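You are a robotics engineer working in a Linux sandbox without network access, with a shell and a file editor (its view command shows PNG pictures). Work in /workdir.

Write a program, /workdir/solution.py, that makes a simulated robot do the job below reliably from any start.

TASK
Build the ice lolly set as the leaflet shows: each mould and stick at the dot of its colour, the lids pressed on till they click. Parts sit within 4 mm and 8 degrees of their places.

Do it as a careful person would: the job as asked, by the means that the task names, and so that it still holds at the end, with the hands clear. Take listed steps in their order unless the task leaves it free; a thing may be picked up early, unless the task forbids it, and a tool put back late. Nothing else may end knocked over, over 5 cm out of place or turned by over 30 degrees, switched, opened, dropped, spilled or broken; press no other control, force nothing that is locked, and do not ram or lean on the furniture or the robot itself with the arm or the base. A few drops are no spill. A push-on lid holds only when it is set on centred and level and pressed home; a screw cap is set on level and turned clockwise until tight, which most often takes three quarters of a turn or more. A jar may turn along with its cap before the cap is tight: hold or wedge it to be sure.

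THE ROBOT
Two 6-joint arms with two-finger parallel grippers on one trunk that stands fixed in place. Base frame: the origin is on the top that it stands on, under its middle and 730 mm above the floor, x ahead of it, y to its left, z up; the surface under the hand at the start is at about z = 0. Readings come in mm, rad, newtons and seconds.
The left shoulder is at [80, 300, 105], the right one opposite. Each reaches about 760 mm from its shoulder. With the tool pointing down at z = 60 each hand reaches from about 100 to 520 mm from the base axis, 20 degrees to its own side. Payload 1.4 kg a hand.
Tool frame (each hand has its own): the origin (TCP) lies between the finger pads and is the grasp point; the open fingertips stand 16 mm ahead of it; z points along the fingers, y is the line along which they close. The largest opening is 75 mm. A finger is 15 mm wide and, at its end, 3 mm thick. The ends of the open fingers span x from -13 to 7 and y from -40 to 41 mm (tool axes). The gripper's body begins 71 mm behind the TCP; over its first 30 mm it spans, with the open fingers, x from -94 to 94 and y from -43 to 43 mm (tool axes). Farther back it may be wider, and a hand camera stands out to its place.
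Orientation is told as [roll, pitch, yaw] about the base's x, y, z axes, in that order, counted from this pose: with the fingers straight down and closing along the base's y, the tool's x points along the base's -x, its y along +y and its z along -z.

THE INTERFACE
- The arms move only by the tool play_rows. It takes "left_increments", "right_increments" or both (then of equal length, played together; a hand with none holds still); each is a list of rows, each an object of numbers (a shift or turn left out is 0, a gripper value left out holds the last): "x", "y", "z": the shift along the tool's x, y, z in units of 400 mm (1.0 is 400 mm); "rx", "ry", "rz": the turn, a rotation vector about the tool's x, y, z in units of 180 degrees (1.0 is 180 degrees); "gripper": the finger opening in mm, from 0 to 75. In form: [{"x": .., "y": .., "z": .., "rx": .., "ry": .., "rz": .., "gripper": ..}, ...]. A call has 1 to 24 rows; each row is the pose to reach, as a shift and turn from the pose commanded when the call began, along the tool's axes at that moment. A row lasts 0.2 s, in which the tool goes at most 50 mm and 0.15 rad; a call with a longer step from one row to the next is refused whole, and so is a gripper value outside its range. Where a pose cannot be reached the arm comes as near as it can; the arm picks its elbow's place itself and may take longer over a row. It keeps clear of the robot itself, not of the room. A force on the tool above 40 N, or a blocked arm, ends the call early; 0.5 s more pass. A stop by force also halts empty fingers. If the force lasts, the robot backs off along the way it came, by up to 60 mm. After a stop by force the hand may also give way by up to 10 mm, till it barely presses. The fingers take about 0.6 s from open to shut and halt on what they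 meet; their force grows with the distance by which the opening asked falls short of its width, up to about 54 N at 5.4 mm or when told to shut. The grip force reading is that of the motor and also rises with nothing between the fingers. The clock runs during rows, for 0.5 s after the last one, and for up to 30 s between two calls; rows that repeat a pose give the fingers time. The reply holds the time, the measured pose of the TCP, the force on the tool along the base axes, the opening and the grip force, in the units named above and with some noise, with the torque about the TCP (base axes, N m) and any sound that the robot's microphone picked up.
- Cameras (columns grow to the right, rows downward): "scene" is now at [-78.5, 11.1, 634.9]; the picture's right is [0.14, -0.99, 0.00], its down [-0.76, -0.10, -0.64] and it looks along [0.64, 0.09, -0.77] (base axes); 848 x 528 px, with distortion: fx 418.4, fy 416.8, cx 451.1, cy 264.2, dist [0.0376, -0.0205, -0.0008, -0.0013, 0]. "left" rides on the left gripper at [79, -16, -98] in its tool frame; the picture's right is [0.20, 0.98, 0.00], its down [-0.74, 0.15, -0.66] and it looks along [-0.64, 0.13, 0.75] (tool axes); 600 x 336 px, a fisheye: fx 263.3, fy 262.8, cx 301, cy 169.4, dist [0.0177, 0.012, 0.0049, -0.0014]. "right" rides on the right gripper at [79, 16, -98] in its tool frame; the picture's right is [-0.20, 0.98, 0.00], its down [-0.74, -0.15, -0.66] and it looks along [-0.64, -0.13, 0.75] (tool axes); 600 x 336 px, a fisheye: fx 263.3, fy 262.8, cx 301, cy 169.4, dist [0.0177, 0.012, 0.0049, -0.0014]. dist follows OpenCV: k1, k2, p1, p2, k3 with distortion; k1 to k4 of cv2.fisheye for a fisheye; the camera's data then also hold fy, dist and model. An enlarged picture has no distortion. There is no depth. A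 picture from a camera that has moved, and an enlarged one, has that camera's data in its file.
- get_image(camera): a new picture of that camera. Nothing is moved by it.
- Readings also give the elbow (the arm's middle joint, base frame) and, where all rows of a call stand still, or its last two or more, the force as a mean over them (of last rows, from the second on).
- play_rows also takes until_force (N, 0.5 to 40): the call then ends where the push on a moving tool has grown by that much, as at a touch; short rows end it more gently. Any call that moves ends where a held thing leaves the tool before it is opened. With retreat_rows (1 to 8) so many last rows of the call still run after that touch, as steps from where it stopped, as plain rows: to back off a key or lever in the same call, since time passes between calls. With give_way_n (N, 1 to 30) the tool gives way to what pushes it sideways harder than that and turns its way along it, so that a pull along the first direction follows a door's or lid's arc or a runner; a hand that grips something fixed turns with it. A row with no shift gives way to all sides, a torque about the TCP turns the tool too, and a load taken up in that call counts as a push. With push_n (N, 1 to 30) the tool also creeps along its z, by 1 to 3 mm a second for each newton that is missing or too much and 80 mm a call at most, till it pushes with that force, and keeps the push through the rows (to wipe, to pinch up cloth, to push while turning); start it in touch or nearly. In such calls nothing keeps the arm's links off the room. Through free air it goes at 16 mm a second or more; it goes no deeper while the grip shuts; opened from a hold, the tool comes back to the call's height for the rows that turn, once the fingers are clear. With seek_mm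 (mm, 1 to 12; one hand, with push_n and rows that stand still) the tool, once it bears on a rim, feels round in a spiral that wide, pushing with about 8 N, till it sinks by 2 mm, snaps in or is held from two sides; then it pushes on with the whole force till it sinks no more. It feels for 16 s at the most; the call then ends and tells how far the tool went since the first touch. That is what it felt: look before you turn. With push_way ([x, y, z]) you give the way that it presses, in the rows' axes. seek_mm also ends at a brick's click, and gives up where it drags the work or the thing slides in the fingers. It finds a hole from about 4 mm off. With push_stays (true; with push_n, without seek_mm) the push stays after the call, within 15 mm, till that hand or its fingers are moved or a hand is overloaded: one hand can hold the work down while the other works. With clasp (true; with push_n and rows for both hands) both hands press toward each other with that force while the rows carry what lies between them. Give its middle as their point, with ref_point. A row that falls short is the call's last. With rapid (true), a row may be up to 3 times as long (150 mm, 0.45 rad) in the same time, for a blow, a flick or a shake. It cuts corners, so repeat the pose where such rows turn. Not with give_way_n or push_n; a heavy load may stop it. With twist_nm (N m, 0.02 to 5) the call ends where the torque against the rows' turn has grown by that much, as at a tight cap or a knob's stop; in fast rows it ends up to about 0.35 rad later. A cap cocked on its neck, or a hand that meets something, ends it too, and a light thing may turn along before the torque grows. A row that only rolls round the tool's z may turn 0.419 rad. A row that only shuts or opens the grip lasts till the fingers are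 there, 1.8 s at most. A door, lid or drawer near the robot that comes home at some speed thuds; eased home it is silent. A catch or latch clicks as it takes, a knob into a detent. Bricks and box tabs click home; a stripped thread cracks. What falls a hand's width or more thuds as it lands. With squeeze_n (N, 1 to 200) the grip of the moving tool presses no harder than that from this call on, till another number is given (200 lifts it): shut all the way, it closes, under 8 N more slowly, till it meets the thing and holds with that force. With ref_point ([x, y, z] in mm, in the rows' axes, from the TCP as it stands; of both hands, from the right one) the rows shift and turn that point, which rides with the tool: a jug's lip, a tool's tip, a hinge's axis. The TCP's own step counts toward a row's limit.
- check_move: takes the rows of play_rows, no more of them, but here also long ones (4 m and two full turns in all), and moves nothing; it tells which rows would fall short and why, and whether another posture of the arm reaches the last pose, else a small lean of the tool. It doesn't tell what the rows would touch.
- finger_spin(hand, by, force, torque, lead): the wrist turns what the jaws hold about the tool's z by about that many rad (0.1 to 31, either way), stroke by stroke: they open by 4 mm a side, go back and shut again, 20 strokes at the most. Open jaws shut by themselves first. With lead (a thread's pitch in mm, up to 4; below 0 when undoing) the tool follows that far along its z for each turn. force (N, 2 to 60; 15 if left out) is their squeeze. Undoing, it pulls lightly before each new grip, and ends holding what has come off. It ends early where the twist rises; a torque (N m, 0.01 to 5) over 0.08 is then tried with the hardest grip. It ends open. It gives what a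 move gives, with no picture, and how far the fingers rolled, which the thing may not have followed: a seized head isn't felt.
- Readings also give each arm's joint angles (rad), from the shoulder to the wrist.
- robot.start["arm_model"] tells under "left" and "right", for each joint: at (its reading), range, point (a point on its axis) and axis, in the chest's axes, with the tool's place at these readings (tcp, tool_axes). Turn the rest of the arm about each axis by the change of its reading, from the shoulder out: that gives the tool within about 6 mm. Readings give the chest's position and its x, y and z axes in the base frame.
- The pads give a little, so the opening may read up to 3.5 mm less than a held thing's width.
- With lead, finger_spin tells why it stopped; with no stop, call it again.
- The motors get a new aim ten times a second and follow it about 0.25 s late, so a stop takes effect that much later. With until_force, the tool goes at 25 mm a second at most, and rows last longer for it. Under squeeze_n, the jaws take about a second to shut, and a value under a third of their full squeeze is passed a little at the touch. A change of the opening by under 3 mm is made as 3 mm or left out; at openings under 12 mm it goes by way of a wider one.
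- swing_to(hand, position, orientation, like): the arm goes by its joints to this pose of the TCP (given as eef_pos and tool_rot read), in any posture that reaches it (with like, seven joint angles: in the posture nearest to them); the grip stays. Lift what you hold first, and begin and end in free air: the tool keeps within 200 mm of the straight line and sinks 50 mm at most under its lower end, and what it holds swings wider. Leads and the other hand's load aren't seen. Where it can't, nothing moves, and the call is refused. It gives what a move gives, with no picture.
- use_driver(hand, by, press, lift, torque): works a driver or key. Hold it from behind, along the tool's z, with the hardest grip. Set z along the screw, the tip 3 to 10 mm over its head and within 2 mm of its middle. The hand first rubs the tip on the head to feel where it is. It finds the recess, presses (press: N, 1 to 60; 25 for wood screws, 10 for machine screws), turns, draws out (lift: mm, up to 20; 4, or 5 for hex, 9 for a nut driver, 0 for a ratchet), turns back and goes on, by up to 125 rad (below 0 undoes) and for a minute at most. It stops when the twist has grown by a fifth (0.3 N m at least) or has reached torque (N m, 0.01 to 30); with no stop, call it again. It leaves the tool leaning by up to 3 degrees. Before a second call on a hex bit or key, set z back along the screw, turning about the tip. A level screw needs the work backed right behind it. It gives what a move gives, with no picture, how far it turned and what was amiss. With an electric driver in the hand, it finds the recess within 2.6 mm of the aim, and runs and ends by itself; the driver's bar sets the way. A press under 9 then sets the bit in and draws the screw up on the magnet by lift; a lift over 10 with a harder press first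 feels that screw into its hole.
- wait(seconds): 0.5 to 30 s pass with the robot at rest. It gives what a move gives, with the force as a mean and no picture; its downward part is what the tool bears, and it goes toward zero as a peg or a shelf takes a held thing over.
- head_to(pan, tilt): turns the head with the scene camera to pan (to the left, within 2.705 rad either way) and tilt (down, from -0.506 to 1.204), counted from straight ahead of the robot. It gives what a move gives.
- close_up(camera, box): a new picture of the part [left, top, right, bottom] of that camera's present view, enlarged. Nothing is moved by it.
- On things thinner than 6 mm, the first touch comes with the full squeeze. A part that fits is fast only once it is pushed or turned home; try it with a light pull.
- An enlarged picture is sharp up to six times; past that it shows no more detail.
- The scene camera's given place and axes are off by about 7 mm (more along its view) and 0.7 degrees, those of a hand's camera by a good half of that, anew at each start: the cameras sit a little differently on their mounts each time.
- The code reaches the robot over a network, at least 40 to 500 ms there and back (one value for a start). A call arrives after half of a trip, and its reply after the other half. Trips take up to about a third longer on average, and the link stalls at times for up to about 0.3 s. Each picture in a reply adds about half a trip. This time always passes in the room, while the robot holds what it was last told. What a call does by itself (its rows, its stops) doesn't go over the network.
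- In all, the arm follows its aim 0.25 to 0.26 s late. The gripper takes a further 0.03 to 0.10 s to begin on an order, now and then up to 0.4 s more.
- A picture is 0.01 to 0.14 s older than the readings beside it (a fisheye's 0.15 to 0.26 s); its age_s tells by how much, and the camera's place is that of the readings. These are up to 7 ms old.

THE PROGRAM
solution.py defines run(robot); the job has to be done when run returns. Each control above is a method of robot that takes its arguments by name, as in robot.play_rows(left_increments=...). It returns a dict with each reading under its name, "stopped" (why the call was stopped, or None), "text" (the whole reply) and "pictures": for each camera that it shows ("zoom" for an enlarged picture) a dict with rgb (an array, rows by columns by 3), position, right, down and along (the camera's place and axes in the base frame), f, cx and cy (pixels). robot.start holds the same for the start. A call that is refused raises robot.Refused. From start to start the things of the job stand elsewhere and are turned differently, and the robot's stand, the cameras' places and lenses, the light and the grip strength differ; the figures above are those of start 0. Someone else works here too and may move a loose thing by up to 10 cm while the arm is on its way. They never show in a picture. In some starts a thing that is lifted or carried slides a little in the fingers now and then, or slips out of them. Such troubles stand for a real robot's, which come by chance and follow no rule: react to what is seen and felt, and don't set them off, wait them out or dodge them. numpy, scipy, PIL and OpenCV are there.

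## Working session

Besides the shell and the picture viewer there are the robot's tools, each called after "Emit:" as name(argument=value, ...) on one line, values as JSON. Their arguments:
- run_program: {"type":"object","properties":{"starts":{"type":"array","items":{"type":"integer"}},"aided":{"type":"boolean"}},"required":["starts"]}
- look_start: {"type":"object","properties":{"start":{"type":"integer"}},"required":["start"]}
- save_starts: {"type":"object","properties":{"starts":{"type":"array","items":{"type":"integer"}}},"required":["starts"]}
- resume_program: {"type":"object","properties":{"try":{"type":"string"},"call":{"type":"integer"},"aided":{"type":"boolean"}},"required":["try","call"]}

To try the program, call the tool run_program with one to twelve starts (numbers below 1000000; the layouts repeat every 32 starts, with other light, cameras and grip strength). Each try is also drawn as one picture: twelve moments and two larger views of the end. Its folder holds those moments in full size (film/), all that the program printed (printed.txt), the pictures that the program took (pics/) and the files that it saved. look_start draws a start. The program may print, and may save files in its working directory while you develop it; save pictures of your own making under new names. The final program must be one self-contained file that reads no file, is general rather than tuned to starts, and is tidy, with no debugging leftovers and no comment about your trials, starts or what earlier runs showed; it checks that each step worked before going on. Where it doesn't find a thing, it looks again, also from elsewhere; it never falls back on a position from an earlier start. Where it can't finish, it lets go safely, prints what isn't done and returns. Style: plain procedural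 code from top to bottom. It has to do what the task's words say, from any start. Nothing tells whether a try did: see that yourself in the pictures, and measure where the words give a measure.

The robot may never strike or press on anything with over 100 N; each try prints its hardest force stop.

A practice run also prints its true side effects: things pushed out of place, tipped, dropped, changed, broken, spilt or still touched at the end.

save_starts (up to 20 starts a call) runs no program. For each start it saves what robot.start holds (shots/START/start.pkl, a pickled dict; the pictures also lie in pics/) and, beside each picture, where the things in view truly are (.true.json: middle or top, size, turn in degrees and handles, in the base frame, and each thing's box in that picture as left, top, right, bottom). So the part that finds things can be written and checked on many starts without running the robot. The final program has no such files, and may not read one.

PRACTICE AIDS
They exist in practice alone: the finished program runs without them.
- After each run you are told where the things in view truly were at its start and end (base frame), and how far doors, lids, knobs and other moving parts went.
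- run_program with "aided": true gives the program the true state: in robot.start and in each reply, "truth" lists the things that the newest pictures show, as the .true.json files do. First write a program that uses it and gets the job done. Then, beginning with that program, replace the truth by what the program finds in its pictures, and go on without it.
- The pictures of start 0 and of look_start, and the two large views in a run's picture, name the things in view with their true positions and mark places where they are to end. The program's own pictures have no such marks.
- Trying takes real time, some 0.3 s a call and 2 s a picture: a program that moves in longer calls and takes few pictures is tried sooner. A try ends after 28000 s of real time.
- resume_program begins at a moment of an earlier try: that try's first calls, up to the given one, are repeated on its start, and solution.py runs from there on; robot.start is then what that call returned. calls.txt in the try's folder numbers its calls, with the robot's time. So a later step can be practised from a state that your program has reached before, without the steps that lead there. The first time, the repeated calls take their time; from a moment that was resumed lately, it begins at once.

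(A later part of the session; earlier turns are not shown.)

View /workdir/tmp/a.png

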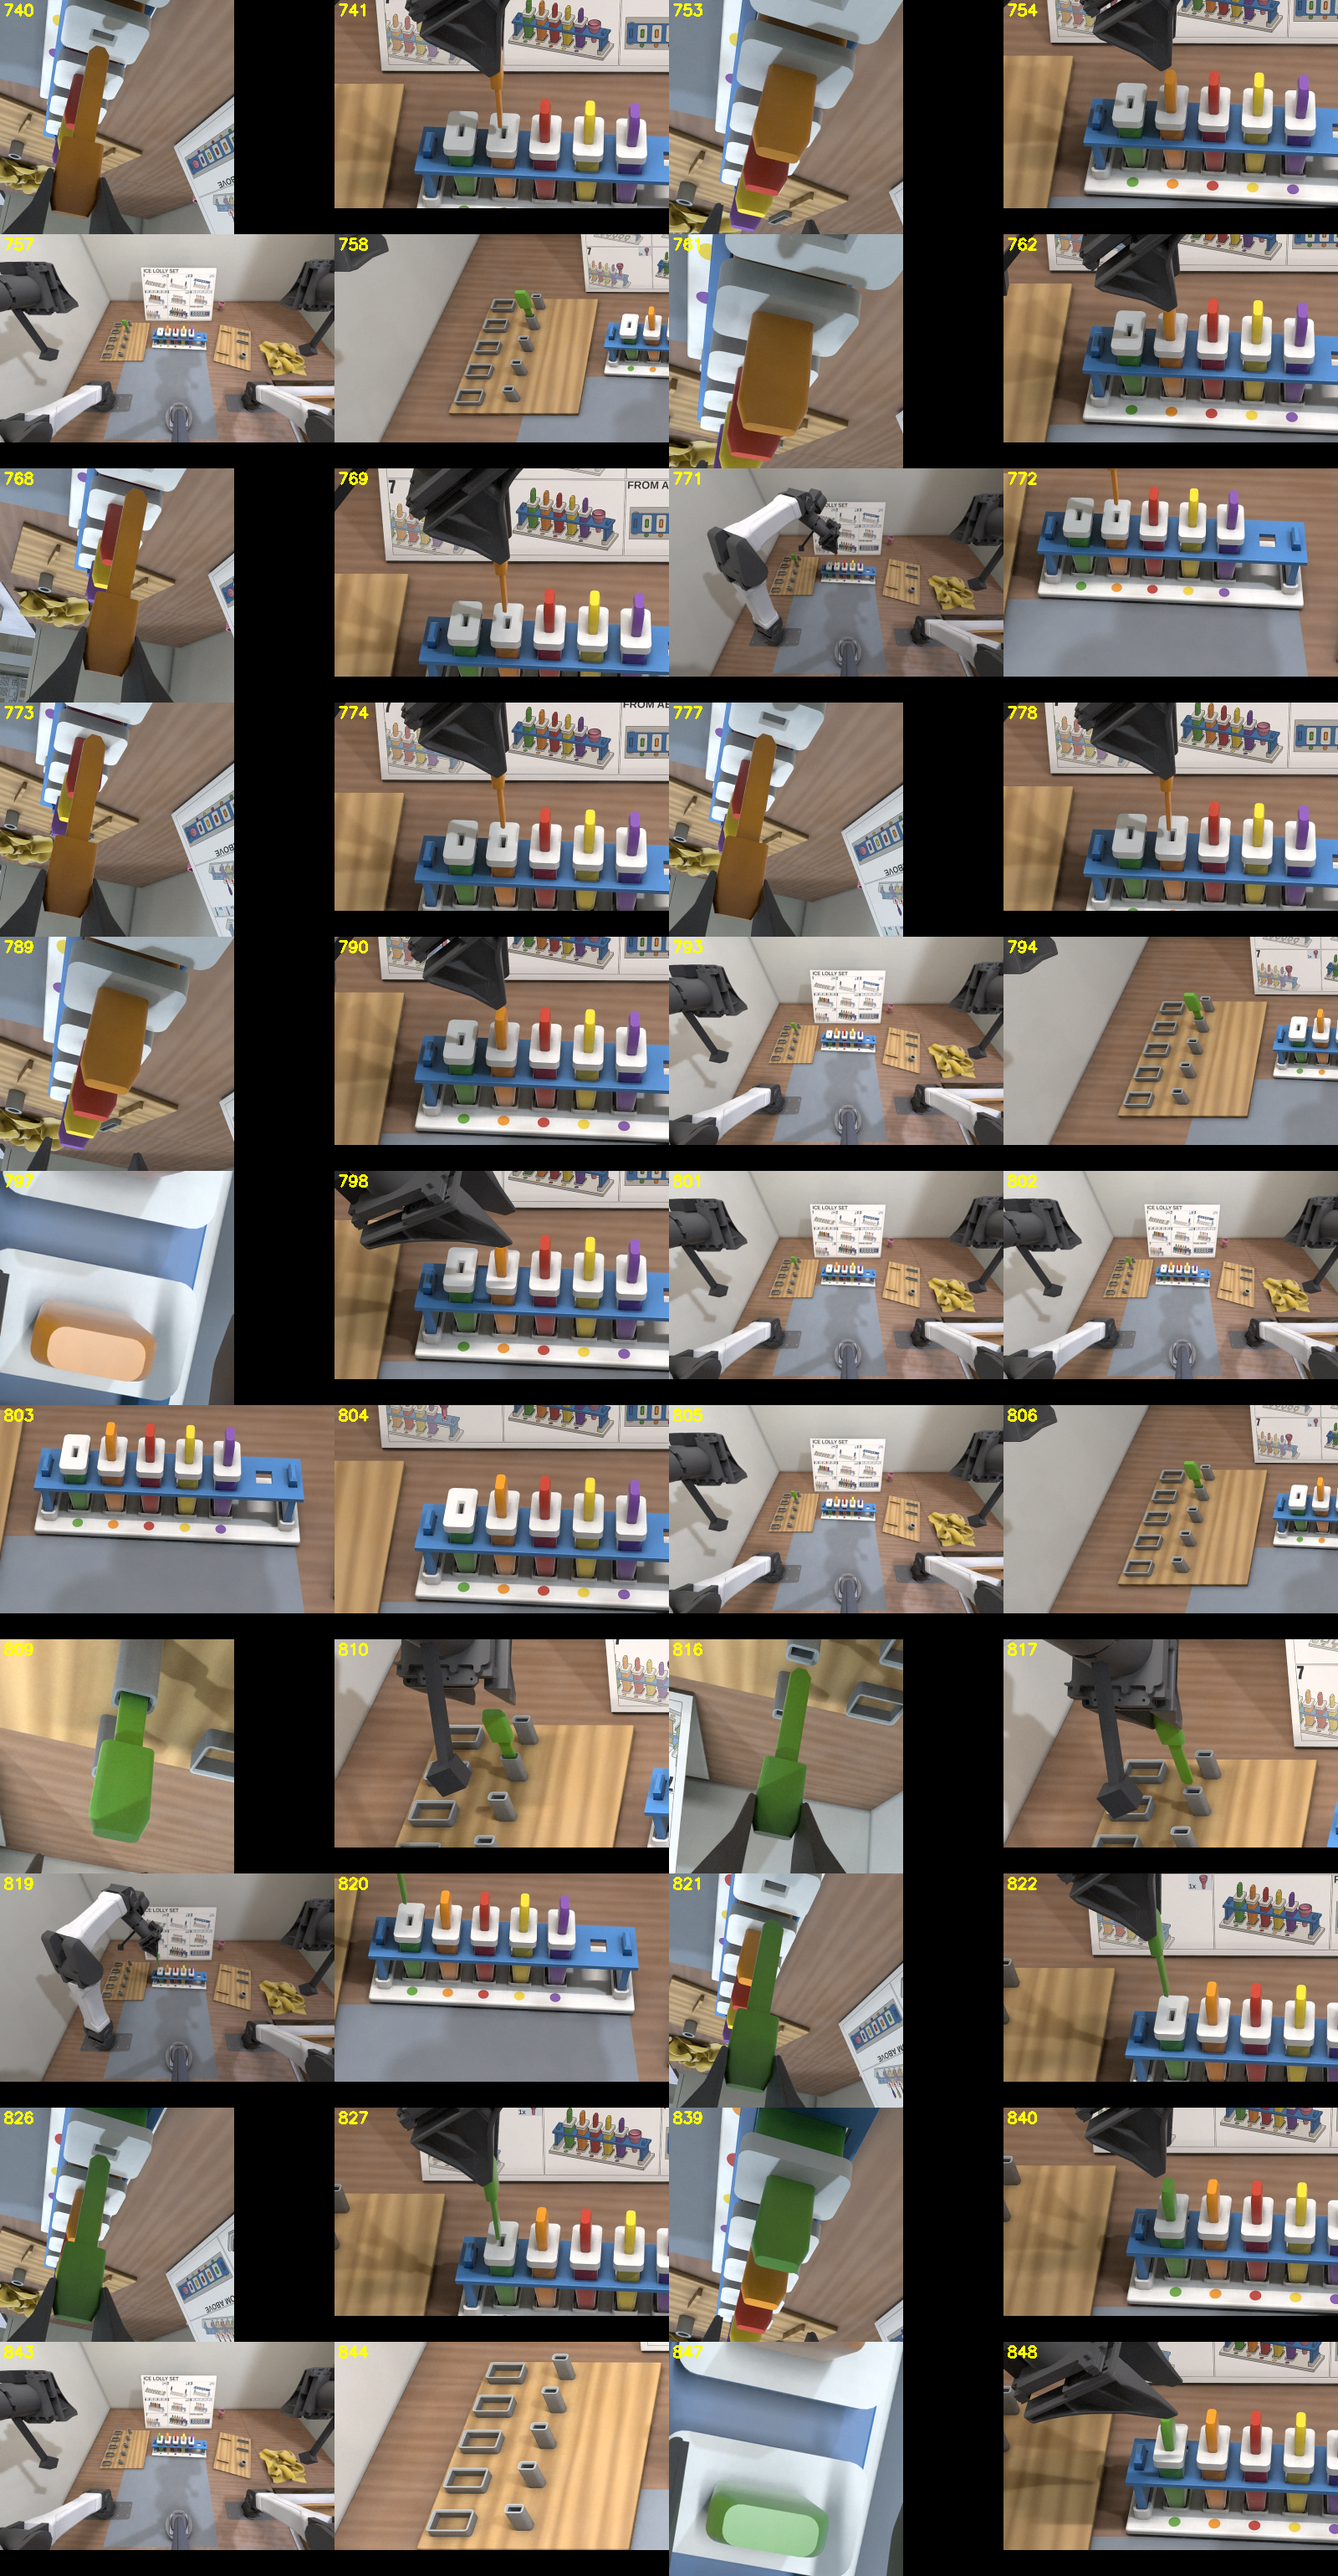

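Emit:
run_program(starts=[195,211,213,214,215,216,217,218,219,220,221,222])

```text
start 195: the program ran to its end; ended at 1170 s after 941 calls; force stops 0; side effects: none; picture: runs/067_start195/film.png
truly, at the start (base frame, mm): lolly stand base middle [373.0, -4.0, 13.0], turned -93.0 degrees; end frame middle [371.0, -357.0, 43.0], turned -18.0 degrees; end frame middle [433.0, -377.0, 43.0], turned -18.0 degrees; mould deck middle [372.0, -256.0, 24.0], turned -18.0 degrees; lolly mould middle [390.0, 368.0, 47.0], turned 0.0 degrees; lolly stick middle [443.0, 294.0, 58.0], turned 0.0 degrees; lolly mould middle [593.0, 366.0, 38.0], turned -46.0 degrees; lolly stick middle [337.0, 294.0, 58.0], turned 0.0 degrees; lolly mould middle [355.0, 467.0, 38.0], turned -18.0 degrees; lolly stick middle [499.0, 294.0, 58.0], turned 0.0 degrees; lolly mould middle [444.0, 368.0, 47.0], turned 0.0 degrees; lolly stick middle [391.0, 294.0, 58.0], turned 0.0 degrees; lolly mould middle [289.0, 431.0, 38.0], turned -36.0 degrees; lolly stick middle [283.0, 294.0, 58.0], turned 0.0 degrees; lolly filler middle [653.0, -282.0, 32.0], turned -179.0 degrees; drip lid middle [336.0, 216.0, 17.0], turned 0.0 degrees
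truly, at the end (base frame, mm): lolly stand base middle [373.0, -4.0, 13.0], turned -93.0 degrees; end frame middle [379.0, 128.0, 46.0], turned 87.0 degrees; end frame middle [366.0, -135.0, 46.0], turned 87.0 degrees; mould deck middle [372.0, -3.0, 65.0], turned -93.0 degrees; lolly mould middle [378.0, 97.0, 50.0], turned -93.0 degrees; lolly stick middle [377.0, 97.0, 85.0], turned -93.0 degrees; lolly mould middle [375.0, 57.0, 50.0], turned -93.0 degrees; lolly stick middle [376.0, 57.0, 85.0], turned -93.0 degrees; lolly mould middle [373.0, 17.0, 50.0], turned -93.0 degrees; lolly stick middle [373.0, 17.0, 85.0], turned -93.0 degrees; lolly mould middle [371.0, -23.0, 50.0], turned -93.0 degrees; lolly stick middle [371.0, -22.0, 85.0], turned -93.0 degrees; lolly mould middle [369.0, -63.0, 50.0], turned -93.0 degrees; lolly stick middle [369.0, -63.0, 85.0], turned -93.0 degrees; lolly filler middle [368.0, -105.0, 66.0], turned -109.0 degrees; drip lid middle [369.0, -63.0, 89.0], turned -93.0 degrees
Trying again: the white lid does not go in
The set is built.
seated 19 calls 941 real 1168

start 211: the program ran to its end; ended at 858 s after 778 calls; force stops 0; side effects: none; picture: runs/067_start211/film.png
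truly, at the start (base frame, mm): lolly stand base middle [416.0, 10.0, 13.0], turned -86.0 degrees; end frame middle [420.0, -316.0, 43.0], turned 0.0 degrees; end frame middle [485.0, -316.0, 43.0], turned 0.0 degrees; mould deck middle [390.0, -220.0, 24.0], turned 0.0 degrees; lolly mould middle [382.0, 434.0, 38.0], turned -101.0 degrees; lolly stick middle [445.0, 294.0, 58.0], turned 0.0 degrees; lolly mould middle [524.0, 396.0, 47.0], turned 59.0 degrees; lolly stick middle [337.0, 294.0, 58.0], turned 0.0 degrees; lolly mould middle [365.0, 384.0, 47.0], turned -18.0 degrees; lolly stick middle [497.0, 294.0, 58.0], turned 0.0 degrees; lolly mould middle [444.0, 368.0, 47.0], turned 0.0 degrees; lolly stick middle [391.0, 294.0, 58.0], turned 0.0 degrees; lolly mould middle [218.0, 436.0, 38.0], turned -8.0 degrees; lolly stick middle [282.0, 294.0, 58.0], turned 0.0 degrees; lolly filler middle [291.0, -404.0, 32.0], turned -162.0 degrees; drip lid middle [336.0, 216.0, 17.0], turned 0.0 degrees
truly, at the end (base frame, mm): lolly stand base middle [415.0, 10.0, 13.0], turned -86.0 degrees; end frame middle [406.0, 142.0, 46.0], turned 94.0 degrees; end frame middle [424.0, -122.0, 46.0], turned 94.0 degrees; mould deck middle [414.0, 10.0, 65.0], turned -86.0 degrees; lolly mould middle [407.0, 110.0, 50.0], turned 94.0 degrees; lolly stick middle [407.0, 111.0, 85.0], turned -85.0 degrees; lolly mould middle [410.0, 70.0, 50.0], turned 94.0 degrees; lolly stick middle [410.0, 70.0, 85.0], turned -86.0 degrees; lolly mould middle [413.0, 31.0, 50.0], turned -86.0 degrees; lolly stick middle [413.0, 31.0, 85.0], turned -86.0 degrees; lolly mould middle [416.0, -9.0, 50.0], turned -86.0 degrees; lolly stick middle [416.0, -9.0, 85.0], turned -86.0 degrees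; lolly mould middle [419.0, -50.0, 50.0], turned -86.0 degrees; lolly stick middle [419.0, -50.0, 85.0], turned -87.0 degrees; lolly filler middle [421.0, -92.0, 66.0], turned 10.0 degrees; drip lid middle [416.0, -9.0, 89.0], turned -87.0 degrees
The set is built.
seated 19 calls 778 real 911

start 213: the program ran to its end; ended at 869 s after 823 calls; force stops 0; side effects: none; picture: runs/067_start213/film.png
truly, at the start (base frame, mm): lolly stand base middle [381.0, 44.0, 13.0], turned -88.0 degrees; end frame middle [405.0, -292.0, 43.0], turned 6.0 degrees; end frame middle [469.0, -285.0, 43.0], turned 6.0 degrees; mould deck middle [365.0, -199.0, 24.0], turned 6.0 degrees; lolly mould middle [392.0, 483.0, 38.0], turned -17.0 degrees; lolly stick middle [443.0, 344.0, 58.0], turned 0.0 degrees; lolly mould middle [584.0, 427.0, 11.0], turned 163.0 degrees; lolly stick middle [337.0, 344.0, 58.0], turned 0.0 degrees; lolly mould middle [326.0, 486.0, 38.0], turned 145.0 degrees; lolly stick middle [499.0, 344.0, 58.0], turned 0.0 degrees; lolly mould middle [444.0, 418.0, 47.0], turned 0.0 degrees; lolly stick middle [391.0, 344.0, 58.0], turned 0.0 degrees; lolly mould middle [257.0, 440.0, 47.0], turned -14.0 degrees; lolly stick middle [283.0, 344.0, 58.0], turned 0.0 degrees; lolly filler middle [493.0, 9.0, 32.0], turned -143.0 degrees; drip lid middle [336.0, 266.0, 17.0], turned 0.0 degrees
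truly, at the end (base frame, mm): lolly stand base middle [381.0, 44.0, 13.0], turned -88.0 degrees; end frame middle [377.0, 176.0, 46.0], turned 92.0 degrees; end frame middle [385.0, -87.0, 46.0], turned 92.0 degrees; mould deck middle [381.0, 44.0, 65.0], turned -88.0 degrees; lolly mould middle [378.0, 144.0, 50.0], turned -88.0 degrees; lolly stick middle [378.0, 144.0, 85.0], turned -87.0 degrees; lolly mould middle [379.0, 104.0, 50.0], turned 92.0 degrees; lolly stick middle [379.0, 104.0, 85.0], turned -88.0 degrees; lolly mould middle [381.0, 64.0, 50.0], turned -88.0 degrees; lolly stick middle [381.0, 64.0, 85.0], turned -87.0 degrees; lolly mould middle [382.0, 24.0, 50.0], turned -88.0 degrees; lolly stick middle [381.0, 23.0, 85.0], turned -88.0 degrees; lolly mould middle [383.0, -16.0, 50.0], turned -88.0 degrees; lolly stick middle [383.0, -16.0, 85.0], turned -88.0 degrees; lolly filler middle [385.0, -57.0, 66.0], turned -151.0 degrees; drip lid middle [382.0, 24.0, 89.0], turned -88.0 degrees
The set is built.
seated 19 calls 823 real 945

start 214: the program ran to its end; ended at 1175 s after 819 calls; force stops 0; side effects: none; picture: runs/067_start214/film.png
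truly, at the start (base frame, mm): lolly stand base middle [324.0, 38.0, 13.0], turned -93.0 degrees; end frame middle [370.0, -266.0, 43.0], turned 0.0 degrees; end frame middle [435.0, -266.0, 43.0], turned 0.0 degrees; mould deck middle [340.0, -170.0, 24.0], turned 0.0 degrees; lolly mould middle [328.0, 503.0, 38.0], turned -70.0 degrees; lolly stick middle [396.0, 354.0, 58.0], turned 2.0 degrees; lolly mould middle [525.0, 448.0, 38.0], turned 67.0 degrees; lolly stick middle [289.0, 351.0, 58.0], turned 2.0 degrees; lolly mould middle [287.0, 425.0, 47.0], turned 2.0 degrees; lolly stick middle [451.0, 356.0, 58.0], turned 2.0 degrees; lolly mould middle [405.0, 481.0, 38.0], turned 121.0 degrees; lolly stick middle [343.0, 353.0, 58.0], turned 2.0 degrees; lolly mould middle [247.0, 514.0, 38.0], turned 48.0 degrees; lolly stick middle [235.0, 350.0, 58.0], turned 2.0 degrees; lolly filler middle [357.0, -371.0, 32.0], turned -102.0 degrees; drip lid middle [291.0, 273.0, 17.0], turned 2.0 degrees
truly, at the end (base frame, mm): lolly stand base middle [324.0, 38.0, 13.0], turned -93.0 degrees; end frame middle [318.0, -94.0, 46.0], turned 87.0 degrees; end frame middle [330.0, 170.0, 46.0], turned 87.0 degrees; mould deck middle [323.0, 38.0, 65.0], turned -93.0 degrees; lolly mould middle [328.0, 138.0, 50.0], turned 87.0 degrees; lolly stick middle [327.0, 137.0, 85.0], turned -92.0 degrees; lolly mould middle [326.0, 98.0, 50.0], turned -93.0 degrees; lolly stick middle [326.0, 98.0, 85.0], turned -92.0 degrees; lolly mould middle [324.0, 58.0, 50.0], turned -93.0 degrees; lolly stick middle [324.0, 58.0, 85.0], turned -92.0 degrees; lolly mould middle [322.0, 18.0, 50.0], turned 87.0 degrees; lolly stick middle [323.0, 19.0, 85.0], turned -92.0 degrees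; lolly mould middle [321.0, -22.0, 50.0], turned -93.0 degrees; lolly stick middle [321.0, -21.0, 85.0], turned -92.0 degrees; lolly filler middle [318.0, -64.0, 66.0], turned -12.0 degrees; drip lid middle [321.0, -22.0, 89.0], turned -92.0 degrees
Trying again: the white lid is not where it was
The set is built.
seated 19 calls 819 real 1039

start 215: the program ran to its end; ended at 1052 s after 842 calls; force stops 0; side effects: none; picture: runs/067_start215/film.png
truly, at the start (base frame, mm): lolly stand base middle [405.0, -13.0, 13.0], turned -89.0 degrees; end frame middle [420.0, -316.0, 43.0], turned 0.0 degrees; end frame middle [485.0, -316.0, 43.0], turned 0.0 degrees; mould deck middle [390.0, -220.0, 24.0], turned 0.0 degrees; lolly mould middle [395.0, 427.0, 38.0], turned -32.0 degrees; lolly stick middle [444.0, 294.0, 58.0], turned 0.0 degrees; lolly mould middle [565.0, 359.0, 11.0], turned -155.0 degrees; lolly stick middle [335.0, 294.0, 58.0], turned 0.0 degrees; lolly mould middle [332.0, 438.0, 38.0], turned 73.0 degrees; lolly stick middle [498.0, 294.0, 58.0], turned 0.0 degrees; lolly mould middle [462.0, 440.0, 38.0], turned -160.0 degrees; lolly stick middle [390.0, 294.0, 58.0], turned 0.0 degrees; lolly mould middle [190.0, 381.0, 38.0], turned -102.0 degrees; lolly stick middle [282.0, 294.0, 58.0], turned 0.0 degrees; lolly filler middle [291.0, -392.0, 32.0], turned -46.0 degrees; drip lid middle [339.0, 190.0, 17.0], turned -14.0 degrees
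truly, at the end (base frame, mm): lolly stand base middle [405.0, -13.0, 13.0], turned -89.0 degrees; end frame middle [403.0, 119.0, 46.0], turned 91.0 degrees; end frame middle [407.0, -145.0, 46.0], turned 91.0 degrees; mould deck middle [404.0, -12.0, 65.0], turned -89.0 degrees; lolly mould middle [403.0, 88.0, 50.0], turned -89.0 degrees; lolly stick middle [402.0, 88.0, 85.0], turned -89.0 degrees; lolly mould middle [403.0, 48.0, 50.0], turned 91.0 degrees; lolly stick middle [403.0, 48.0, 85.0], turned -89.0 degrees; lolly mould middle [404.0, 8.0, 50.0], turned -89.0 degrees; lolly stick middle [403.0, 8.0, 85.0], turned -89.0 degrees; lolly mould middle [404.0, -32.0, 50.0], turned 91.0 degrees; lolly stick middle [404.0, -32.0, 85.0], turned -89.0 degrees; lolly mould middle [405.0, -72.0, 50.0], turned 91.0 degrees; lolly stick middle [406.0, -72.0, 85.0], turned -90.0 degrees; lolly filler middle [405.0, -114.0, 66.0], turned 122.0 degrees; drip lid middle [404.0, -32.0, 89.0], turned -90.0 degrees
The set is built.
seated 19 calls 842 real 1021

start 216: the program ran to its end; ended at 903 s after 794 calls; force stops 0; side effects: none; picture: runs/067_start216/film.png
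truly, at the start (base frame, mm): lolly stand base middle [373.0, 10.0, 13.0], turned -91.0 degrees; end frame middle [385.0, -340.0, 43.0], turned -3.0 degrees; end frame middle [450.0, -343.0, 43.0], turned -3.0 degrees; mould deck middle [361.0, -242.0, 24.0], turned -3.0 degrees; lolly mould middle [390.0, 368.0, 47.0], turned 0.0 degrees; lolly stick middle [443.0, 294.0, 58.0], turned 0.0 degrees; lolly mould middle [498.0, 368.0, 47.0], turned 0.0 degrees; lolly stick middle [337.0, 294.0, 58.0], turned 0.0 degrees; lolly mould middle [336.0, 368.0, 47.0], turned 0.0 degrees; lolly stick middle [499.0, 294.0, 58.0], turned 0.0 degrees; lolly mould middle [444.0, 368.0, 47.0], turned 0.0 degrees; lolly stick middle [391.0, 294.0, 58.0], turned 0.0 degrees; lolly mould middle [233.0, 371.0, 38.0], turned 8.0 degrees; lolly stick middle [283.0, 294.0, 58.0], turned 0.0 degrees; lolly filler middle [481.0, -122.0, 32.0], turned -15.0 degrees; drip lid middle [322.0, 249.0, 17.0], turned -84.0 degrees
truly, at the end (base frame, mm): lolly stand base middle [373.0, 10.0, 13.0], turned -91.0 degrees; end frame middle [376.0, 142.0, 46.0], turned 89.0 degrees; end frame middle [371.0, -122.0, 46.0], turned 89.0 degrees; mould deck middle [374.0, 9.0, 65.0], turned -91.0 degrees; lolly mould middle [376.0, 109.0, 50.0], turned -91.0 degrees; lolly stick middle [377.0, 108.0, 85.0], turned -92.0 degrees; lolly mould middle [375.0, 69.0, 50.0], turned -91.0 degrees; lolly stick middle [375.0, 69.0, 85.0], turned -91.0 degrees; lolly mould middle [374.0, 29.0, 50.0], turned -91.0 degrees; lolly stick middle [374.0, 29.0, 85.0], turned -91.0 degrees; lolly mould middle [373.0, -11.0, 50.0], turned -91.0 degrees; lolly stick middle [374.0, -11.0, 85.0], turned -91.0 degrees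; lolly mould middle [373.0, -51.0, 50.0], turned -91.0 degrees; lolly stick middle [374.0, -51.0, 85.0], turned -91.0 degrees; lolly filler middle [373.0, -92.0, 66.0], turned -75.0 degrees; drip lid middle [373.0, -11.0, 89.0], turned -91.0 degrees
The set is built.
seated 19 calls 794 real 924

start 217: the program ran to its end; ended at 993 s after 845 calls; force stops 0; side effects: none; picture: runs/067_start217/film.png
truly, at the start (base frame, mm): lolly stand base middle [409.0, 3.0, 13.0], turned -109.0 degrees; end frame middle [405.0, -312.0, 43.0], turned 2.0 degrees; end frame middle [470.0, -309.0, 43.0], turned 2.0 degrees; mould deck middle [371.0, -217.0, 24.0], turned 2.0 degrees; lolly mould middle [369.0, 441.0, 38.0], turned 109.0 degrees; lolly stick middle [443.0, 294.0, 58.0], turned 0.0 degrees; lolly mould middle [552.0, 319.0, 38.0], turned -69.0 degrees; lolly stick middle [337.0, 294.0, 58.0], turned 0.0 degrees; lolly mould middle [336.0, 368.0, 47.0], turned 0.0 degrees; lolly stick middle [499.0, 294.0, 58.0], turned 0.0 degrees; lolly mould middle [444.0, 368.0, 47.0], turned 0.0 degrees; lolly stick middle [391.0, 294.0, 58.0], turned 0.0 degrees; lolly mould middle [241.0, 429.0, 38.0], turned -111.0 degrees; lolly stick middle [283.0, 294.0, 58.0], turned 0.0 degrees; lolly filler middle [581.0, -353.0, 32.0], turned 124.0 degrees; drip lid middle [336.0, 216.0, 17.0], turned 0.0 degrees
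truly, at the end (base frame, mm): lolly stand base middle [409.0, 3.0, 13.0], turned -109.0 degrees; end frame middle [452.0, 128.0, 46.0], turned 71.0 degrees; end frame middle [365.0, -121.0, 46.0], turned 71.0 degrees; mould deck middle [409.0, 3.0, 65.0], turned -110.0 degrees; lolly mould middle [443.0, 97.0, 50.0], turned 71.0 degrees; lolly stick middle [443.0, 97.0, 85.0], turned 71.0 degrees; lolly mould middle [428.0, 60.0, 50.0], turned -110.0 degrees; lolly stick middle [429.0, 59.0, 85.0], turned 71.0 degrees; lolly mould middle [416.0, 22.0, 50.0], turned -110.0 degrees; lolly stick middle [416.0, 22.0, 85.0], turned 70.0 degrees; lolly mould middle [402.0, -17.0, 50.0], turned -109.0 degrees; lolly stick middle [402.0, -17.0, 85.0], turned -109.0 degrees; lolly mould middle [388.0, -54.0, 50.0], turned 71.0 degrees; lolly stick middle [389.0, -55.0, 85.0], turned -109.0 degrees; lolly filler middle [375.0, -93.0, 66.0], turned 175.0 degrees; drip lid middle [402.0, -17.0, 89.0], turned 70.0 degrees
The set is built.
seated 19 calls 845 real 1103

start 218: the program ran to its end; ended at 1280 s after 890 calls; force stops 0; side effects: none; picture: runs/067_start218/film.png
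truly, at the start (base frame, mm): lolly stand base middle [374.0, -13.0, 13.0], turned -92.0 degrees; end frame middle [416.0, -346.0, 43.0], turned 8.0 degrees; end frame middle [480.0, -337.0, 43.0], turned 8.0 degrees; mould deck middle [372.0, -256.0, 24.0], turned 8.0 degrees; lolly mould middle [405.0, 420.0, 38.0], turned -11.0 degrees; lolly stick middle [443.0, 294.0, 58.0], turned 0.0 degrees; lolly mould middle [547.0, 371.0, 38.0], turned -32.0 degrees; lolly stick middle [337.0, 294.0, 58.0], turned 0.0 degrees; lolly mould middle [311.0, 365.0, 47.0], turned 172.0 degrees; lolly stick middle [499.0, 294.0, 58.0], turned 0.0 degrees; lolly mould middle [464.0, 460.0, 38.0], turned -32.0 degrees; lolly stick middle [391.0, 294.0, 58.0], turned 0.0 degrees; lolly mould middle [239.0, 377.0, 38.0], turned -24.0 degrees; lolly stick middle [283.0, 294.0, 58.0], turned 0.0 degrees; lolly filler middle [469.0, -65.0, 32.0], turned 128.0 degrees; drip lid middle [336.0, 226.0, 17.0], turned 3.0 degrees
truly, at the end (base frame, mm): lolly stand base middle [374.0, -13.0, 13.0], turned -92.0 degrees; end frame middle [380.0, 118.0, 46.0], turned 88.0 degrees; end frame middle [369.0, -145.0, 46.0], turned 87.0 degrees; mould deck middle [375.0, -14.0, 65.0], turned -92.0 degrees; lolly mould middle [380.0, 86.0, 50.0], turned -92.0 degrees; lolly stick middle [380.0, 85.0, 85.0], turned -92.0 degrees; lolly mould middle [378.0, 45.0, 50.0], turned -92.0 degrees; lolly stick middle [378.0, 45.0, 85.0], turned -92.0 degrees; lolly mould middle [376.0, 6.0, 50.0], turned 88.0 degrees; lolly stick middle [377.0, 5.0, 85.0], turned -91.0 degrees; lolly mould middle [374.0, -34.0, 50.0], turned -93.0 degrees; lolly stick middle [375.0, -35.0, 85.0], turned -93.0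 degrees; lolly mould middle [373.0, -74.0, 50.0], turned -92.0 degrees; lolly stick middle [373.0, -75.0, 85.0], turned -92.0 degrees; lolly filler middle [371.0, -116.0, 66.0], turned 114.0 degrees; drip lid middle [380.0, 86.0, 89.0], turned 88.0 degrees
Trying again: the yellow mould is not in its place
The set is built.
seated 19 calls 890 real 1182

start 219: the program ran to its end; ended at 982 s after 819 calls; force stops 0; side effects: none; picture: runs/067_start219/film.png
truly, at the start (base frame, mm): lolly stand base middle [408.0, -6.0, 13.0], turned -81.0 degrees; end frame middle [420.0, -316.0, 43.0], turned 0.0 degrees; end frame middle [485.0, -316.0, 43.0], turned 0.0 degrees; mould deck middle [390.0, -220.0, 24.0], turned 0.0 degrees; lolly mould middle [390.0, 368.0, 47.0], turned 0.0 degrees; lolly stick middle [443.0, 294.0, 58.0], turned 0.0 degrees; lolly mould middle [576.0, 372.0, 38.0], turned -56.0 degrees; lolly stick middle [337.0, 294.0, 58.0], turned 0.0 degrees; lolly mould middle [333.0, 445.0, 11.0], turned -35.0 degrees; lolly stick middle [499.0, 294.0, 58.0], turned 0.0 degrees; lolly mould middle [444.0, 368.0, 47.0], turned 0.0 degrees; lolly stick middle [391.0, 294.0, 58.0], turned 0.0 degrees; lolly mould middle [271.0, 473.0, 38.0], turned -32.0 degrees; lolly stick middle [283.0, 294.0, 58.0], turned 0.0 degrees; lolly filler middle [292.0, -381.0, 32.0], turned -162.0 degrees; drip lid middle [336.0, 204.0, 17.0], turned -146.0 degrees
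truly, at the end (base frame, mm): lolly stand base middle [408.0, -6.0, 13.0], turned -81.0 degrees; end frame middle [388.0, 125.0, 46.0], turned 99.0 degrees; end frame middle [429.0, -136.0, 46.0], turned 99.0 degrees; mould deck middle [409.0, -6.0, 65.0], turned -81.0 degrees; lolly mould middle [394.0, 93.0, 50.0], turned -81.0 degrees; lolly stick middle [394.0, 93.0, 85.0], turned -81.0 degrees; lolly mould middle [400.0, 52.0, 50.0], turned -81.0 degrees; lolly stick middle [401.0, 52.0, 85.0], turned -80.0 degrees; lolly mould middle [406.0, 13.0, 50.0], turned 99.0 degrees; lolly stick middle [407.0, 13.0, 85.0], turned -81.0 degrees; lolly mould middle [413.0, -27.0, 50.0], turned -81.0 degrees; lolly stick middle [413.0, -27.0, 85.0], turned -81.0 degrees; lolly mould middle [419.0, -65.0, 50.0], turned -81.0 degrees; lolly stick middle [419.0, -66.0, 85.0], turned -81.0 degrees; lolly filler middle [425.0, -107.0, 66.0], turned 15.0 degrees; drip lid middle [419.0, -65.0, 89.0], turned 99.0 degrees
The set is built.
seated 19 calls 819 real 984

start 220: the program ran to its end; ended at 1070 s after 854 calls; force stops 0; side effects: none; picture: runs/067_start220/film.png
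truly, at the start (base frame, mm): lolly stand base middle [377.0, 7.0, 13.0], turned -100.0 degrees; end frame middle [391.0, -313.0, 43.0], turned -2.0 degrees; end frame middle [456.0, -315.0, 43.0], turned -2.0 degrees; mould deck middle [364.0, -216.0, 24.0], turned -2.0 degrees; lolly mould middle [426.0, 460.0, 38.0], turned 42.0 degrees; lolly stick middle [445.0, 294.0, 58.0], turned 0.0 degrees; lolly mould middle [544.0, 326.0, 38.0], turned 137.0 degrees; lolly stick middle [337.0, 294.0, 58.0], turned 0.0 degrees; lolly mould middle [341.0, 460.0, 38.0], turned 17.0 degrees; lolly stick middle [499.0, 294.0, 58.0], turned 0.0 degrees; lolly mould middle [467.0, 393.0, 47.0], turned -143.0 degrees; lolly stick middle [391.0, 294.0, 58.0], turned 0.0 degrees; lolly mould middle [289.0, 429.0, 38.0], turned -84.0 degrees; lolly stick middle [283.0, 294.0, 58.0], turned 0.0 degrees; lolly filler middle [308.0, -341.0, 41.0], turned 48.0 degrees; drip lid middle [311.0, 242.0, 17.0], turned 34.0 degrees
truly, at the end (base frame, mm): lolly stand base middle [288.0, 13.0, 13.0], turned -116.0 degrees; end frame middle [232.0, -106.0, 46.0], turned 64.0 degrees; end frame middle [345.0, 132.0, 46.0], turned 64.0 degrees; mould deck middle [289.0, 13.0, 65.0], turned -116.0 degrees; lolly mould middle [332.0, 103.0, 50.0], turned -116.0 degrees; lolly stick middle [332.0, 103.0, 85.0], turned 65.0 degrees; lolly mould middle [315.0, 67.0, 50.0], turned 64.0 degrees; lolly stick middle [316.0, 67.0, 85.0], turned 65.0 degrees; lolly mould middle [298.0, 31.0, 50.0], turned -116.0 degrees; lolly stick middle [298.0, 31.0, 85.0], turned -116.0 degrees; lolly mould middle [280.0, -5.0, 50.0], turned 64.0 degrees; lolly stick middle [280.0, -6.0, 85.0], turned -116.0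 degrees; lolly mould middle [263.0, -41.0, 50.0], turned 64.0 degrees; lolly stick middle [263.0, -41.0, 85.0], turned -115.0 degrees; lolly filler middle [246.0, -79.0, 66.0], turned 115.0 degrees; drip lid middle [280.0, -5.0, 89.0], turned -116.0 degrees
The set is built.
seated 19 calls 854 real 1074

start 221: the program ran to its end; ended at 1051 s after 816 calls; force stops 0; side effects: none; picture: runs/067_start221/film.png
truly, at the start (base frame, mm): lolly stand base middle [410.0, -22.0, 13.0], turned -91.0 degrees; end frame middle [378.0, -349.0, 43.0], turned -9.0 degrees; end frame middle [442.0, -359.0, 43.0], turned -9.0 degrees; mould deck middle [363.0, -249.0, 24.0], turned -9.0 degrees; lolly mould middle [377.0, 447.0, 38.0], turned -177.0 degrees; lolly stick middle [443.0, 294.0, 58.0], turned 0.0 degrees; lolly mould middle [517.0, 439.0, 38.0], turned -1.0 degrees; lolly stick middle [337.0, 294.0, 58.0], turned 0.0 degrees; lolly mould middle [336.0, 368.0, 47.0], turned 0.0 degrees; lolly stick middle [499.0, 294.0, 58.0], turned 0.0 degrees; lolly mould middle [439.0, 443.0, 38.0], turned 7.0 degrees; lolly stick middle [391.0, 294.0, 58.0], turned 0.0 degrees; lolly mould middle [226.0, 342.0, 38.0], turned -93.0 degrees; lolly stick middle [283.0, 294.0, 58.0], turned 0.0 degrees; lolly filler middle [595.0, -293.0, 32.0], turned -173.0 degrees; drip lid middle [336.0, 216.0, 17.0], turned 0.0 degrees
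truly, at the end (base frame, mm): lolly stand base middle [410.0, -22.0, 13.0], turned -91.0 degrees; end frame middle [411.0, 110.0, 46.0], turned 89.0 degrees; end frame middle [407.0, -154.0, 46.0], turned 89.0 degrees; mould deck middle [409.0, -22.0, 65.0], turned -91.0 degrees; lolly mould middle [411.0, 77.0, 50.0], turned 89.0 degrees; lolly stick middle [411.0, 77.0, 85.0], turned -90.0 degrees; lolly mould middle [410.0, 38.0, 50.0], turned -91.0 degrees; lolly stick middle [410.0, 38.0, 85.0], turned -91.0 degrees; lolly mould middle [410.0, -3.0, 50.0], turned -91.0 degrees; lolly stick middle [409.0, -3.0, 85.0], turned -91.0 degrees; lolly mould middle [408.0, -42.0, 50.0], turned -91.0 degrees; lolly stick middle [408.0, -42.0, 85.0], turned -91.0 degrees; lolly mould middle [409.0, -82.0, 50.0], turned 89.0 degrees; lolly stick middle [408.0, -82.0, 85.0], turned -91.0 degrees; lolly filler middle [408.0, -124.0, 66.0], turned -105.0 degrees; drip lid middle [408.0, -42.0, 89.0], turned -91.0 degrees
Trying again: the fingers missed the white lid
The set is built.
seated 19 calls 816 real 1008

start 222: the program ran to its end; ended at 1133 s after 818 calls; force stops 0; side effects: none; picture: runs/067_start222/film.png
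truly, at the start (base frame, mm): lolly stand base middle [400.0, -5.0, 13.0], turned -94.0 degrees; end frame middle [401.0, -316.0, 43.0], turned 5.0 degrees; end frame middle [466.0, -311.0, 43.0], turned 5.0 degrees; mould deck middle [363.0, -223.0, 24.0], turned 5.0 degrees; lolly mould middle [390.0, 368.0, 47.0], turned 0.0 degrees; lolly stick middle [443.0, 294.0, 58.0], turned 0.0 degrees; lolly mould middle [600.0, 349.0, 11.0], turned 6.0 degrees; lolly stick middle [337.0, 294.0, 58.0], turned 0.0 degrees; lolly mould middle [344.0, 438.0, 38.0], turned 133.0 degrees; lolly stick middle [499.0, 294.0, 58.0], turned 0.0 degrees; lolly mould middle [472.0, 423.0, 38.0], turned -110.0 degrees; lolly stick middle [391.0, 294.0, 58.0], turned 0.0 degrees; lolly mould middle [194.0, 401.0, 19.0], turned -80.0 degrees; lolly stick middle [283.0, 294.0, 58.0], turned 0.0 degrees; lolly filler middle [262.0, -310.0, 41.0], turned 146.0 degrees; drip lid middle [336.0, 195.0, 17.0], turned -97.0 degrees
truly, at the end (base frame, mm): lolly stand base middle [400.0, -5.0, 13.0], turned -94.0 degrees; end frame middle [408.0, 127.0, 46.0], turned 86.0 degrees; end frame middle [391.0, -137.0, 46.0], turned 86.0 degrees; mould deck middle [399.0, -4.0, 65.0], turned -94.0 degrees; lolly mould middle [406.0, 95.0, 50.0], turned -94.0 degrees; lolly stick middle [405.0, 96.0, 85.0], turned -93.0 degrees; lolly mould middle [403.0, 55.0, 50.0], turned -94.0 degrees; lolly stick middle [404.0, 56.0, 85.0], turned -93.0 degrees; lolly mould middle [400.0, 16.0, 50.0], turned 86.0 degrees; lolly stick middle [400.0, 16.0, 85.0], turned -93.0 degrees; lolly mould middle [398.0, -24.0, 50.0], turned -94.0 degrees; lolly stick middle [397.0, -24.0, 85.0], turned -94.0 degrees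; lolly mould middle [395.0, -64.0, 50.0], turned 86.0 degrees; lolly stick middle [395.0, -64.0, 85.0], turned -94.0 degrees; lolly filler middle [392.0, -107.0, 66.0], turned -27.0 degrees; drip lid middle [400.0, 16.0, 89.0], turned 86.0 degrees
The set is built.
seated 19 calls 818 real 1078
```

```bash
cd /workdir; grep -h "calibrated\|PLACED\|FAILED\|look place" runs/067_start195/log.txt | cut -c1-200; grep -h " stand \[" runs/067_start195/log.txt | head -3
```

```text
[63 106s 108r] calibrated left zero [-0.4  1.3 -3.4  3.4  2.9 -1. ] mount [-0.1 -5.8  6.5 -0.8 -0.5 -0.3] stand [ 6.6 13.  -0.2  0.6  0.   0.1]
[94 164s 145r] calibrated right zero [-1.1 -0.8  0.3  0.5 -0.3  1.4] mount [-3.   1.5  3.8 -0.2  0.2  0.3] stand [-1.  12.   0.2  0.3 -0.2  1. ]
[130 201s 182r]   look place hand [-0.  -0.2  0.8  0.1 -0.1 -0.1] | [-0.2  0.2 -0.1 -0.   0.2  0.3] | frame 0.95/220 base 0.66/774
[130 201s 182r] PLACED blue frame [392.1 122.9  45.9] yaw -92.7 tilt 0.2 m 0.95/220 off [-0.2 -0.3 -0.1]
[159 234s 216r]   look place hand [ 0.   0.4 -0.4 -0.  -0.1 -0. ] | [-0.2  0.5 -0.3  0.3  0.1  0.1] | frame 0.92/193 base 0.71/1446
[159 234s 216r] PLACED blue frame [ 378.3 -140.4   45.7] yaw -92.8 tilt 0.3 m 0.92/193 off [-0.5 -0.2 -0.3]
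[193 269s 250r]   look place hand [ 0.1  0.1  1.  -0.   0.  -0. ] | [-0.6  0.2 -0.   0.  -0.1 -0.1] | deck 0.98/2137 frame 0.77/142 frame 0.95/118
[193 269s 250r] PLACED blue deck [384.9  -8.8  65. ] yaw -93.1 tilt 0.1 m 0.98/2137 off [-0.3 -0.6 -0. ]
[238 326s 301r]   look place hand [ 0.   2.   0.2 -0.1 -0.1 -0.1] | [ 0.3 -0.4  0.   0.3 -0.2 -0.3] | mould 0.93/300 deck 0.98/1275
[238 326s 301r] PLACED purple mould [382.2 -69.   49.5] yaw 86.7 tilt 0.3 m 0.93/300 off [ 0.1 -0.   0. ]
[272 364s 338r]   look place hand [-0.3 -1.3 -1.8 -0.   0.1 -0. ] | [ 0.  -0.6 -0.2 -0.2 -0.  -0.1] | mould 0.86/288 deck 0.97/1209
[272 364s 338r] PLACED yellow mould [384.3 -29.8  49.3] yaw -93.0 tilt 0.2 m 0.86/288 off [ 0.5 -0.1 -0.2]
[311 411s 383r]   look place hand [-0.9  2.8 -0.6 -0.1 -0.2 -0. ] | [-1.6 -0.4  0.6 -0.2 -0.  -0.4] | mould 0.78/201 deck 0.98/1077
[311 411s 383r] PLACED orange mould [386.1  51.4  50.1] yaw 86.6 tilt 0.2 m 0.78/201 off [-0.4 -2.4  0.6]
[363 467s 437r]   look place hand [-1.3  1.  -0.6 -0.1 -0.1 -0.1] | [ 0.   0.  -0.  -0.5 -0.2  0.7] | mould 0.79/222 deck 0.96/1050
[363 467s 437r] PLACED green mould [390.3  91.1  49.5] yaw -92.3 tilt 0.5 m 0.79/222 off [-0.5  0.  -0. ]
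[409 534s 504r]   look place hand [-0.4  1.1 -0.1  0.  -0.   0.2] | [-1.4  0.8  0.3  0.3  0.1  1.5] | mould 0.88/137 deck 0.95/481
[409 534s 504r] PLACED red mould [385.3  11.6  49.8] yaw 87.9 tilt 0.3 m 0.88/137 off [-0.8 -2.2  0.3]
[449 583s 555r]   look place hand [ 1.1 -0.3 -0.  -0.  -0.  -0. ] | [ 0.  -1.  -0.3 -0.5 -0.2 -0.3] | lid 0.92/306 mould 0.77/77
[449 583s 555r] PLACED white lid [381.3 -67.9  88.2] yaw -93.3 tilt 0.6 m 0.92/306 off [-1.1 -2.7 -0.3]
[491 634s 610r]   look place hand [ 0.5 -0.6  0.2 -0.2  0.   0.2] | [-0.  -0.1 -0.4 -0.2  0.2 -0.2] | lid 0.97/304 mould 0.72/88
[491 634s 610r] PLACED white lid [383.3 -27.8  88.1] yaw -93.2 tilt 0.3 m 0.97/304 off [-1.1 -0.8 -0.4]
[571 735s 722r] FAILED white lid [387.   10.9 112.4] yaw -92.9 tilt 0.1 m 0.63/185 off [-0.  -1.3 23.9]
[618 795s 796r]   look place hand [ 0.5 -1.   0.7 -0.1  0.   0.1] | [-0.2  0.6  0.1 -0.2 -0.7 -1.1] | lid 0.89/302 mould 0.69/77
[618 795s 796r] PLACED white lid [386.5  11.1  88.6] yaw -94.1 tilt 0.8 m 0.89/302 off [-0.1 -1.9  0.1]
[652 836s 840r]   look place hand [ 0.9 -0.9 -0.  -0.2 -0.   0. ] | [-0.1 -0.1 -0.8 -0.1 -0.6 -0.3] | lid 0.95/315 mould 0.73/48
[652 836s 840r] PLACED white lid [389.1  52.   87.7] yaw -93.3 tilt 0.6 m 0.95/315 off [-1.  -1.6 -0.8]
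[688 883s 891r]   look place hand [ 1.   0.4  0.3  0.1 -0.1  0. ] | [-0.1 -0.1  0.5  0.1 -0.  -0.5] | lid 0.98/291 mould 0.54/97
[688 883s 891r] PLACED white lid [390.5  91.8  89. ] yaw -93.5 tilt 0.1 m 0.98/291 off [-0.8 -0.   0.5]
[731 928s 942r]   look place hand [-0.3  1.  -0.8  0.  -0.1  0. ] | [-0.3  0.2 -0.1 -0.1 -0.3 -0.5] | stick 0.80/206 lid 0.98/324
[731 928s 942r] PLACED yellow stick [383.6 -27.9  84.9] yaw -93.5 tilt 0.3 m 0.80/206 off [-1.2 -0.4 -0.1]
[797 1002s 1004r]   look place hand [-0.4  2.1 -0.3 -0.   0.   0. ] | [ 0.8  0.5 -0.2  0.  -1.1  0.4] | stick 0.96/133 lid 0.83/220
[797 1002s 1004r] PLACED purple stick [382.6 -67.6  84.8] yaw -92.7 tilt 1.1 m 0.96/133 off [-1.4  1.3 -0.2]
[833 1042s 1046r]   look place hand [-1.   0.7 -0.2 -0.1 -0.1 -0.1] | [ 0.  -0.4 -0.2 -0.5 -0.7  1.8] | stick 0.77/180 lid 0.87/317
[833 1042s 1046r] PLACED red stick [385.9  11.7  84.8] yaw -91.1 tilt 1.0 m 0.77/180 off [-0.8 -0.1 -0.2]
[871 1085s 1089r]   look place hand [-1.8  0.5 -0.2  0.2 -0.1 -0.1] | [ 0.  -0.2 -0.1  0.1  0.1  0.7] | stick 0.78/217 lid 0.96/324
[871 1085s 1089r] PLACED orange stick [387.9  51.8  85. ] yaw -92.3 tilt 0.1 m 0.78/217 off [-0.9 -0.3 -0.1]
[906 1124s 1131r]   look place hand [-1.8  0.9 -0.4 -0.  -0.1  0. ] | [-0.5 -0.1 -0.  -0.1 -0.1  0.2] | stick 0.87/206 lid 0.95/297
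[906 1124s 1131r] PLACED green stick [389.3  91.7  85. ] yaw -92.7 tilt 0.1 m 0.87/206 off [-0.8 -1.2 -0. ]
[937 1163s 1164r]   look place hand [-0.9  0.1  0.2  0.   0.1 -0.1] | [-0.4 -0.2  0.  -0.6 -0.   0.6] | filler 0.86/237 deck 0.96/618
[937 1163s 1164r] PLACED pink filler [ 380.1 -110.4   66. ] yaw 68.1 tilt 0.6 m 0.86/237 off [-0.5 -1.9  0. ]
[63 106s 108r] calibrated left zero [-0.4  1.3 -3.4  3.4  2.9 -1. ] mount [-0.1 -5.8  6.5 -0.8 -0.5 -0.3] stand [ 6.6 13.  -0.2  0.6  0.   0.1]
[65 106s 110r]   stand [0. 0. 0. 0. 0. 0.] 0.77
[94 164s 145r] calibrated right zero [-1.1 -0.8  0.3  0.5 -0.3  1.4] mount [-3.   1.5  3.8 -0.2  0.2  0.3] stand [-1.  12.   0.2  0.3 -0.2  1. ]
```

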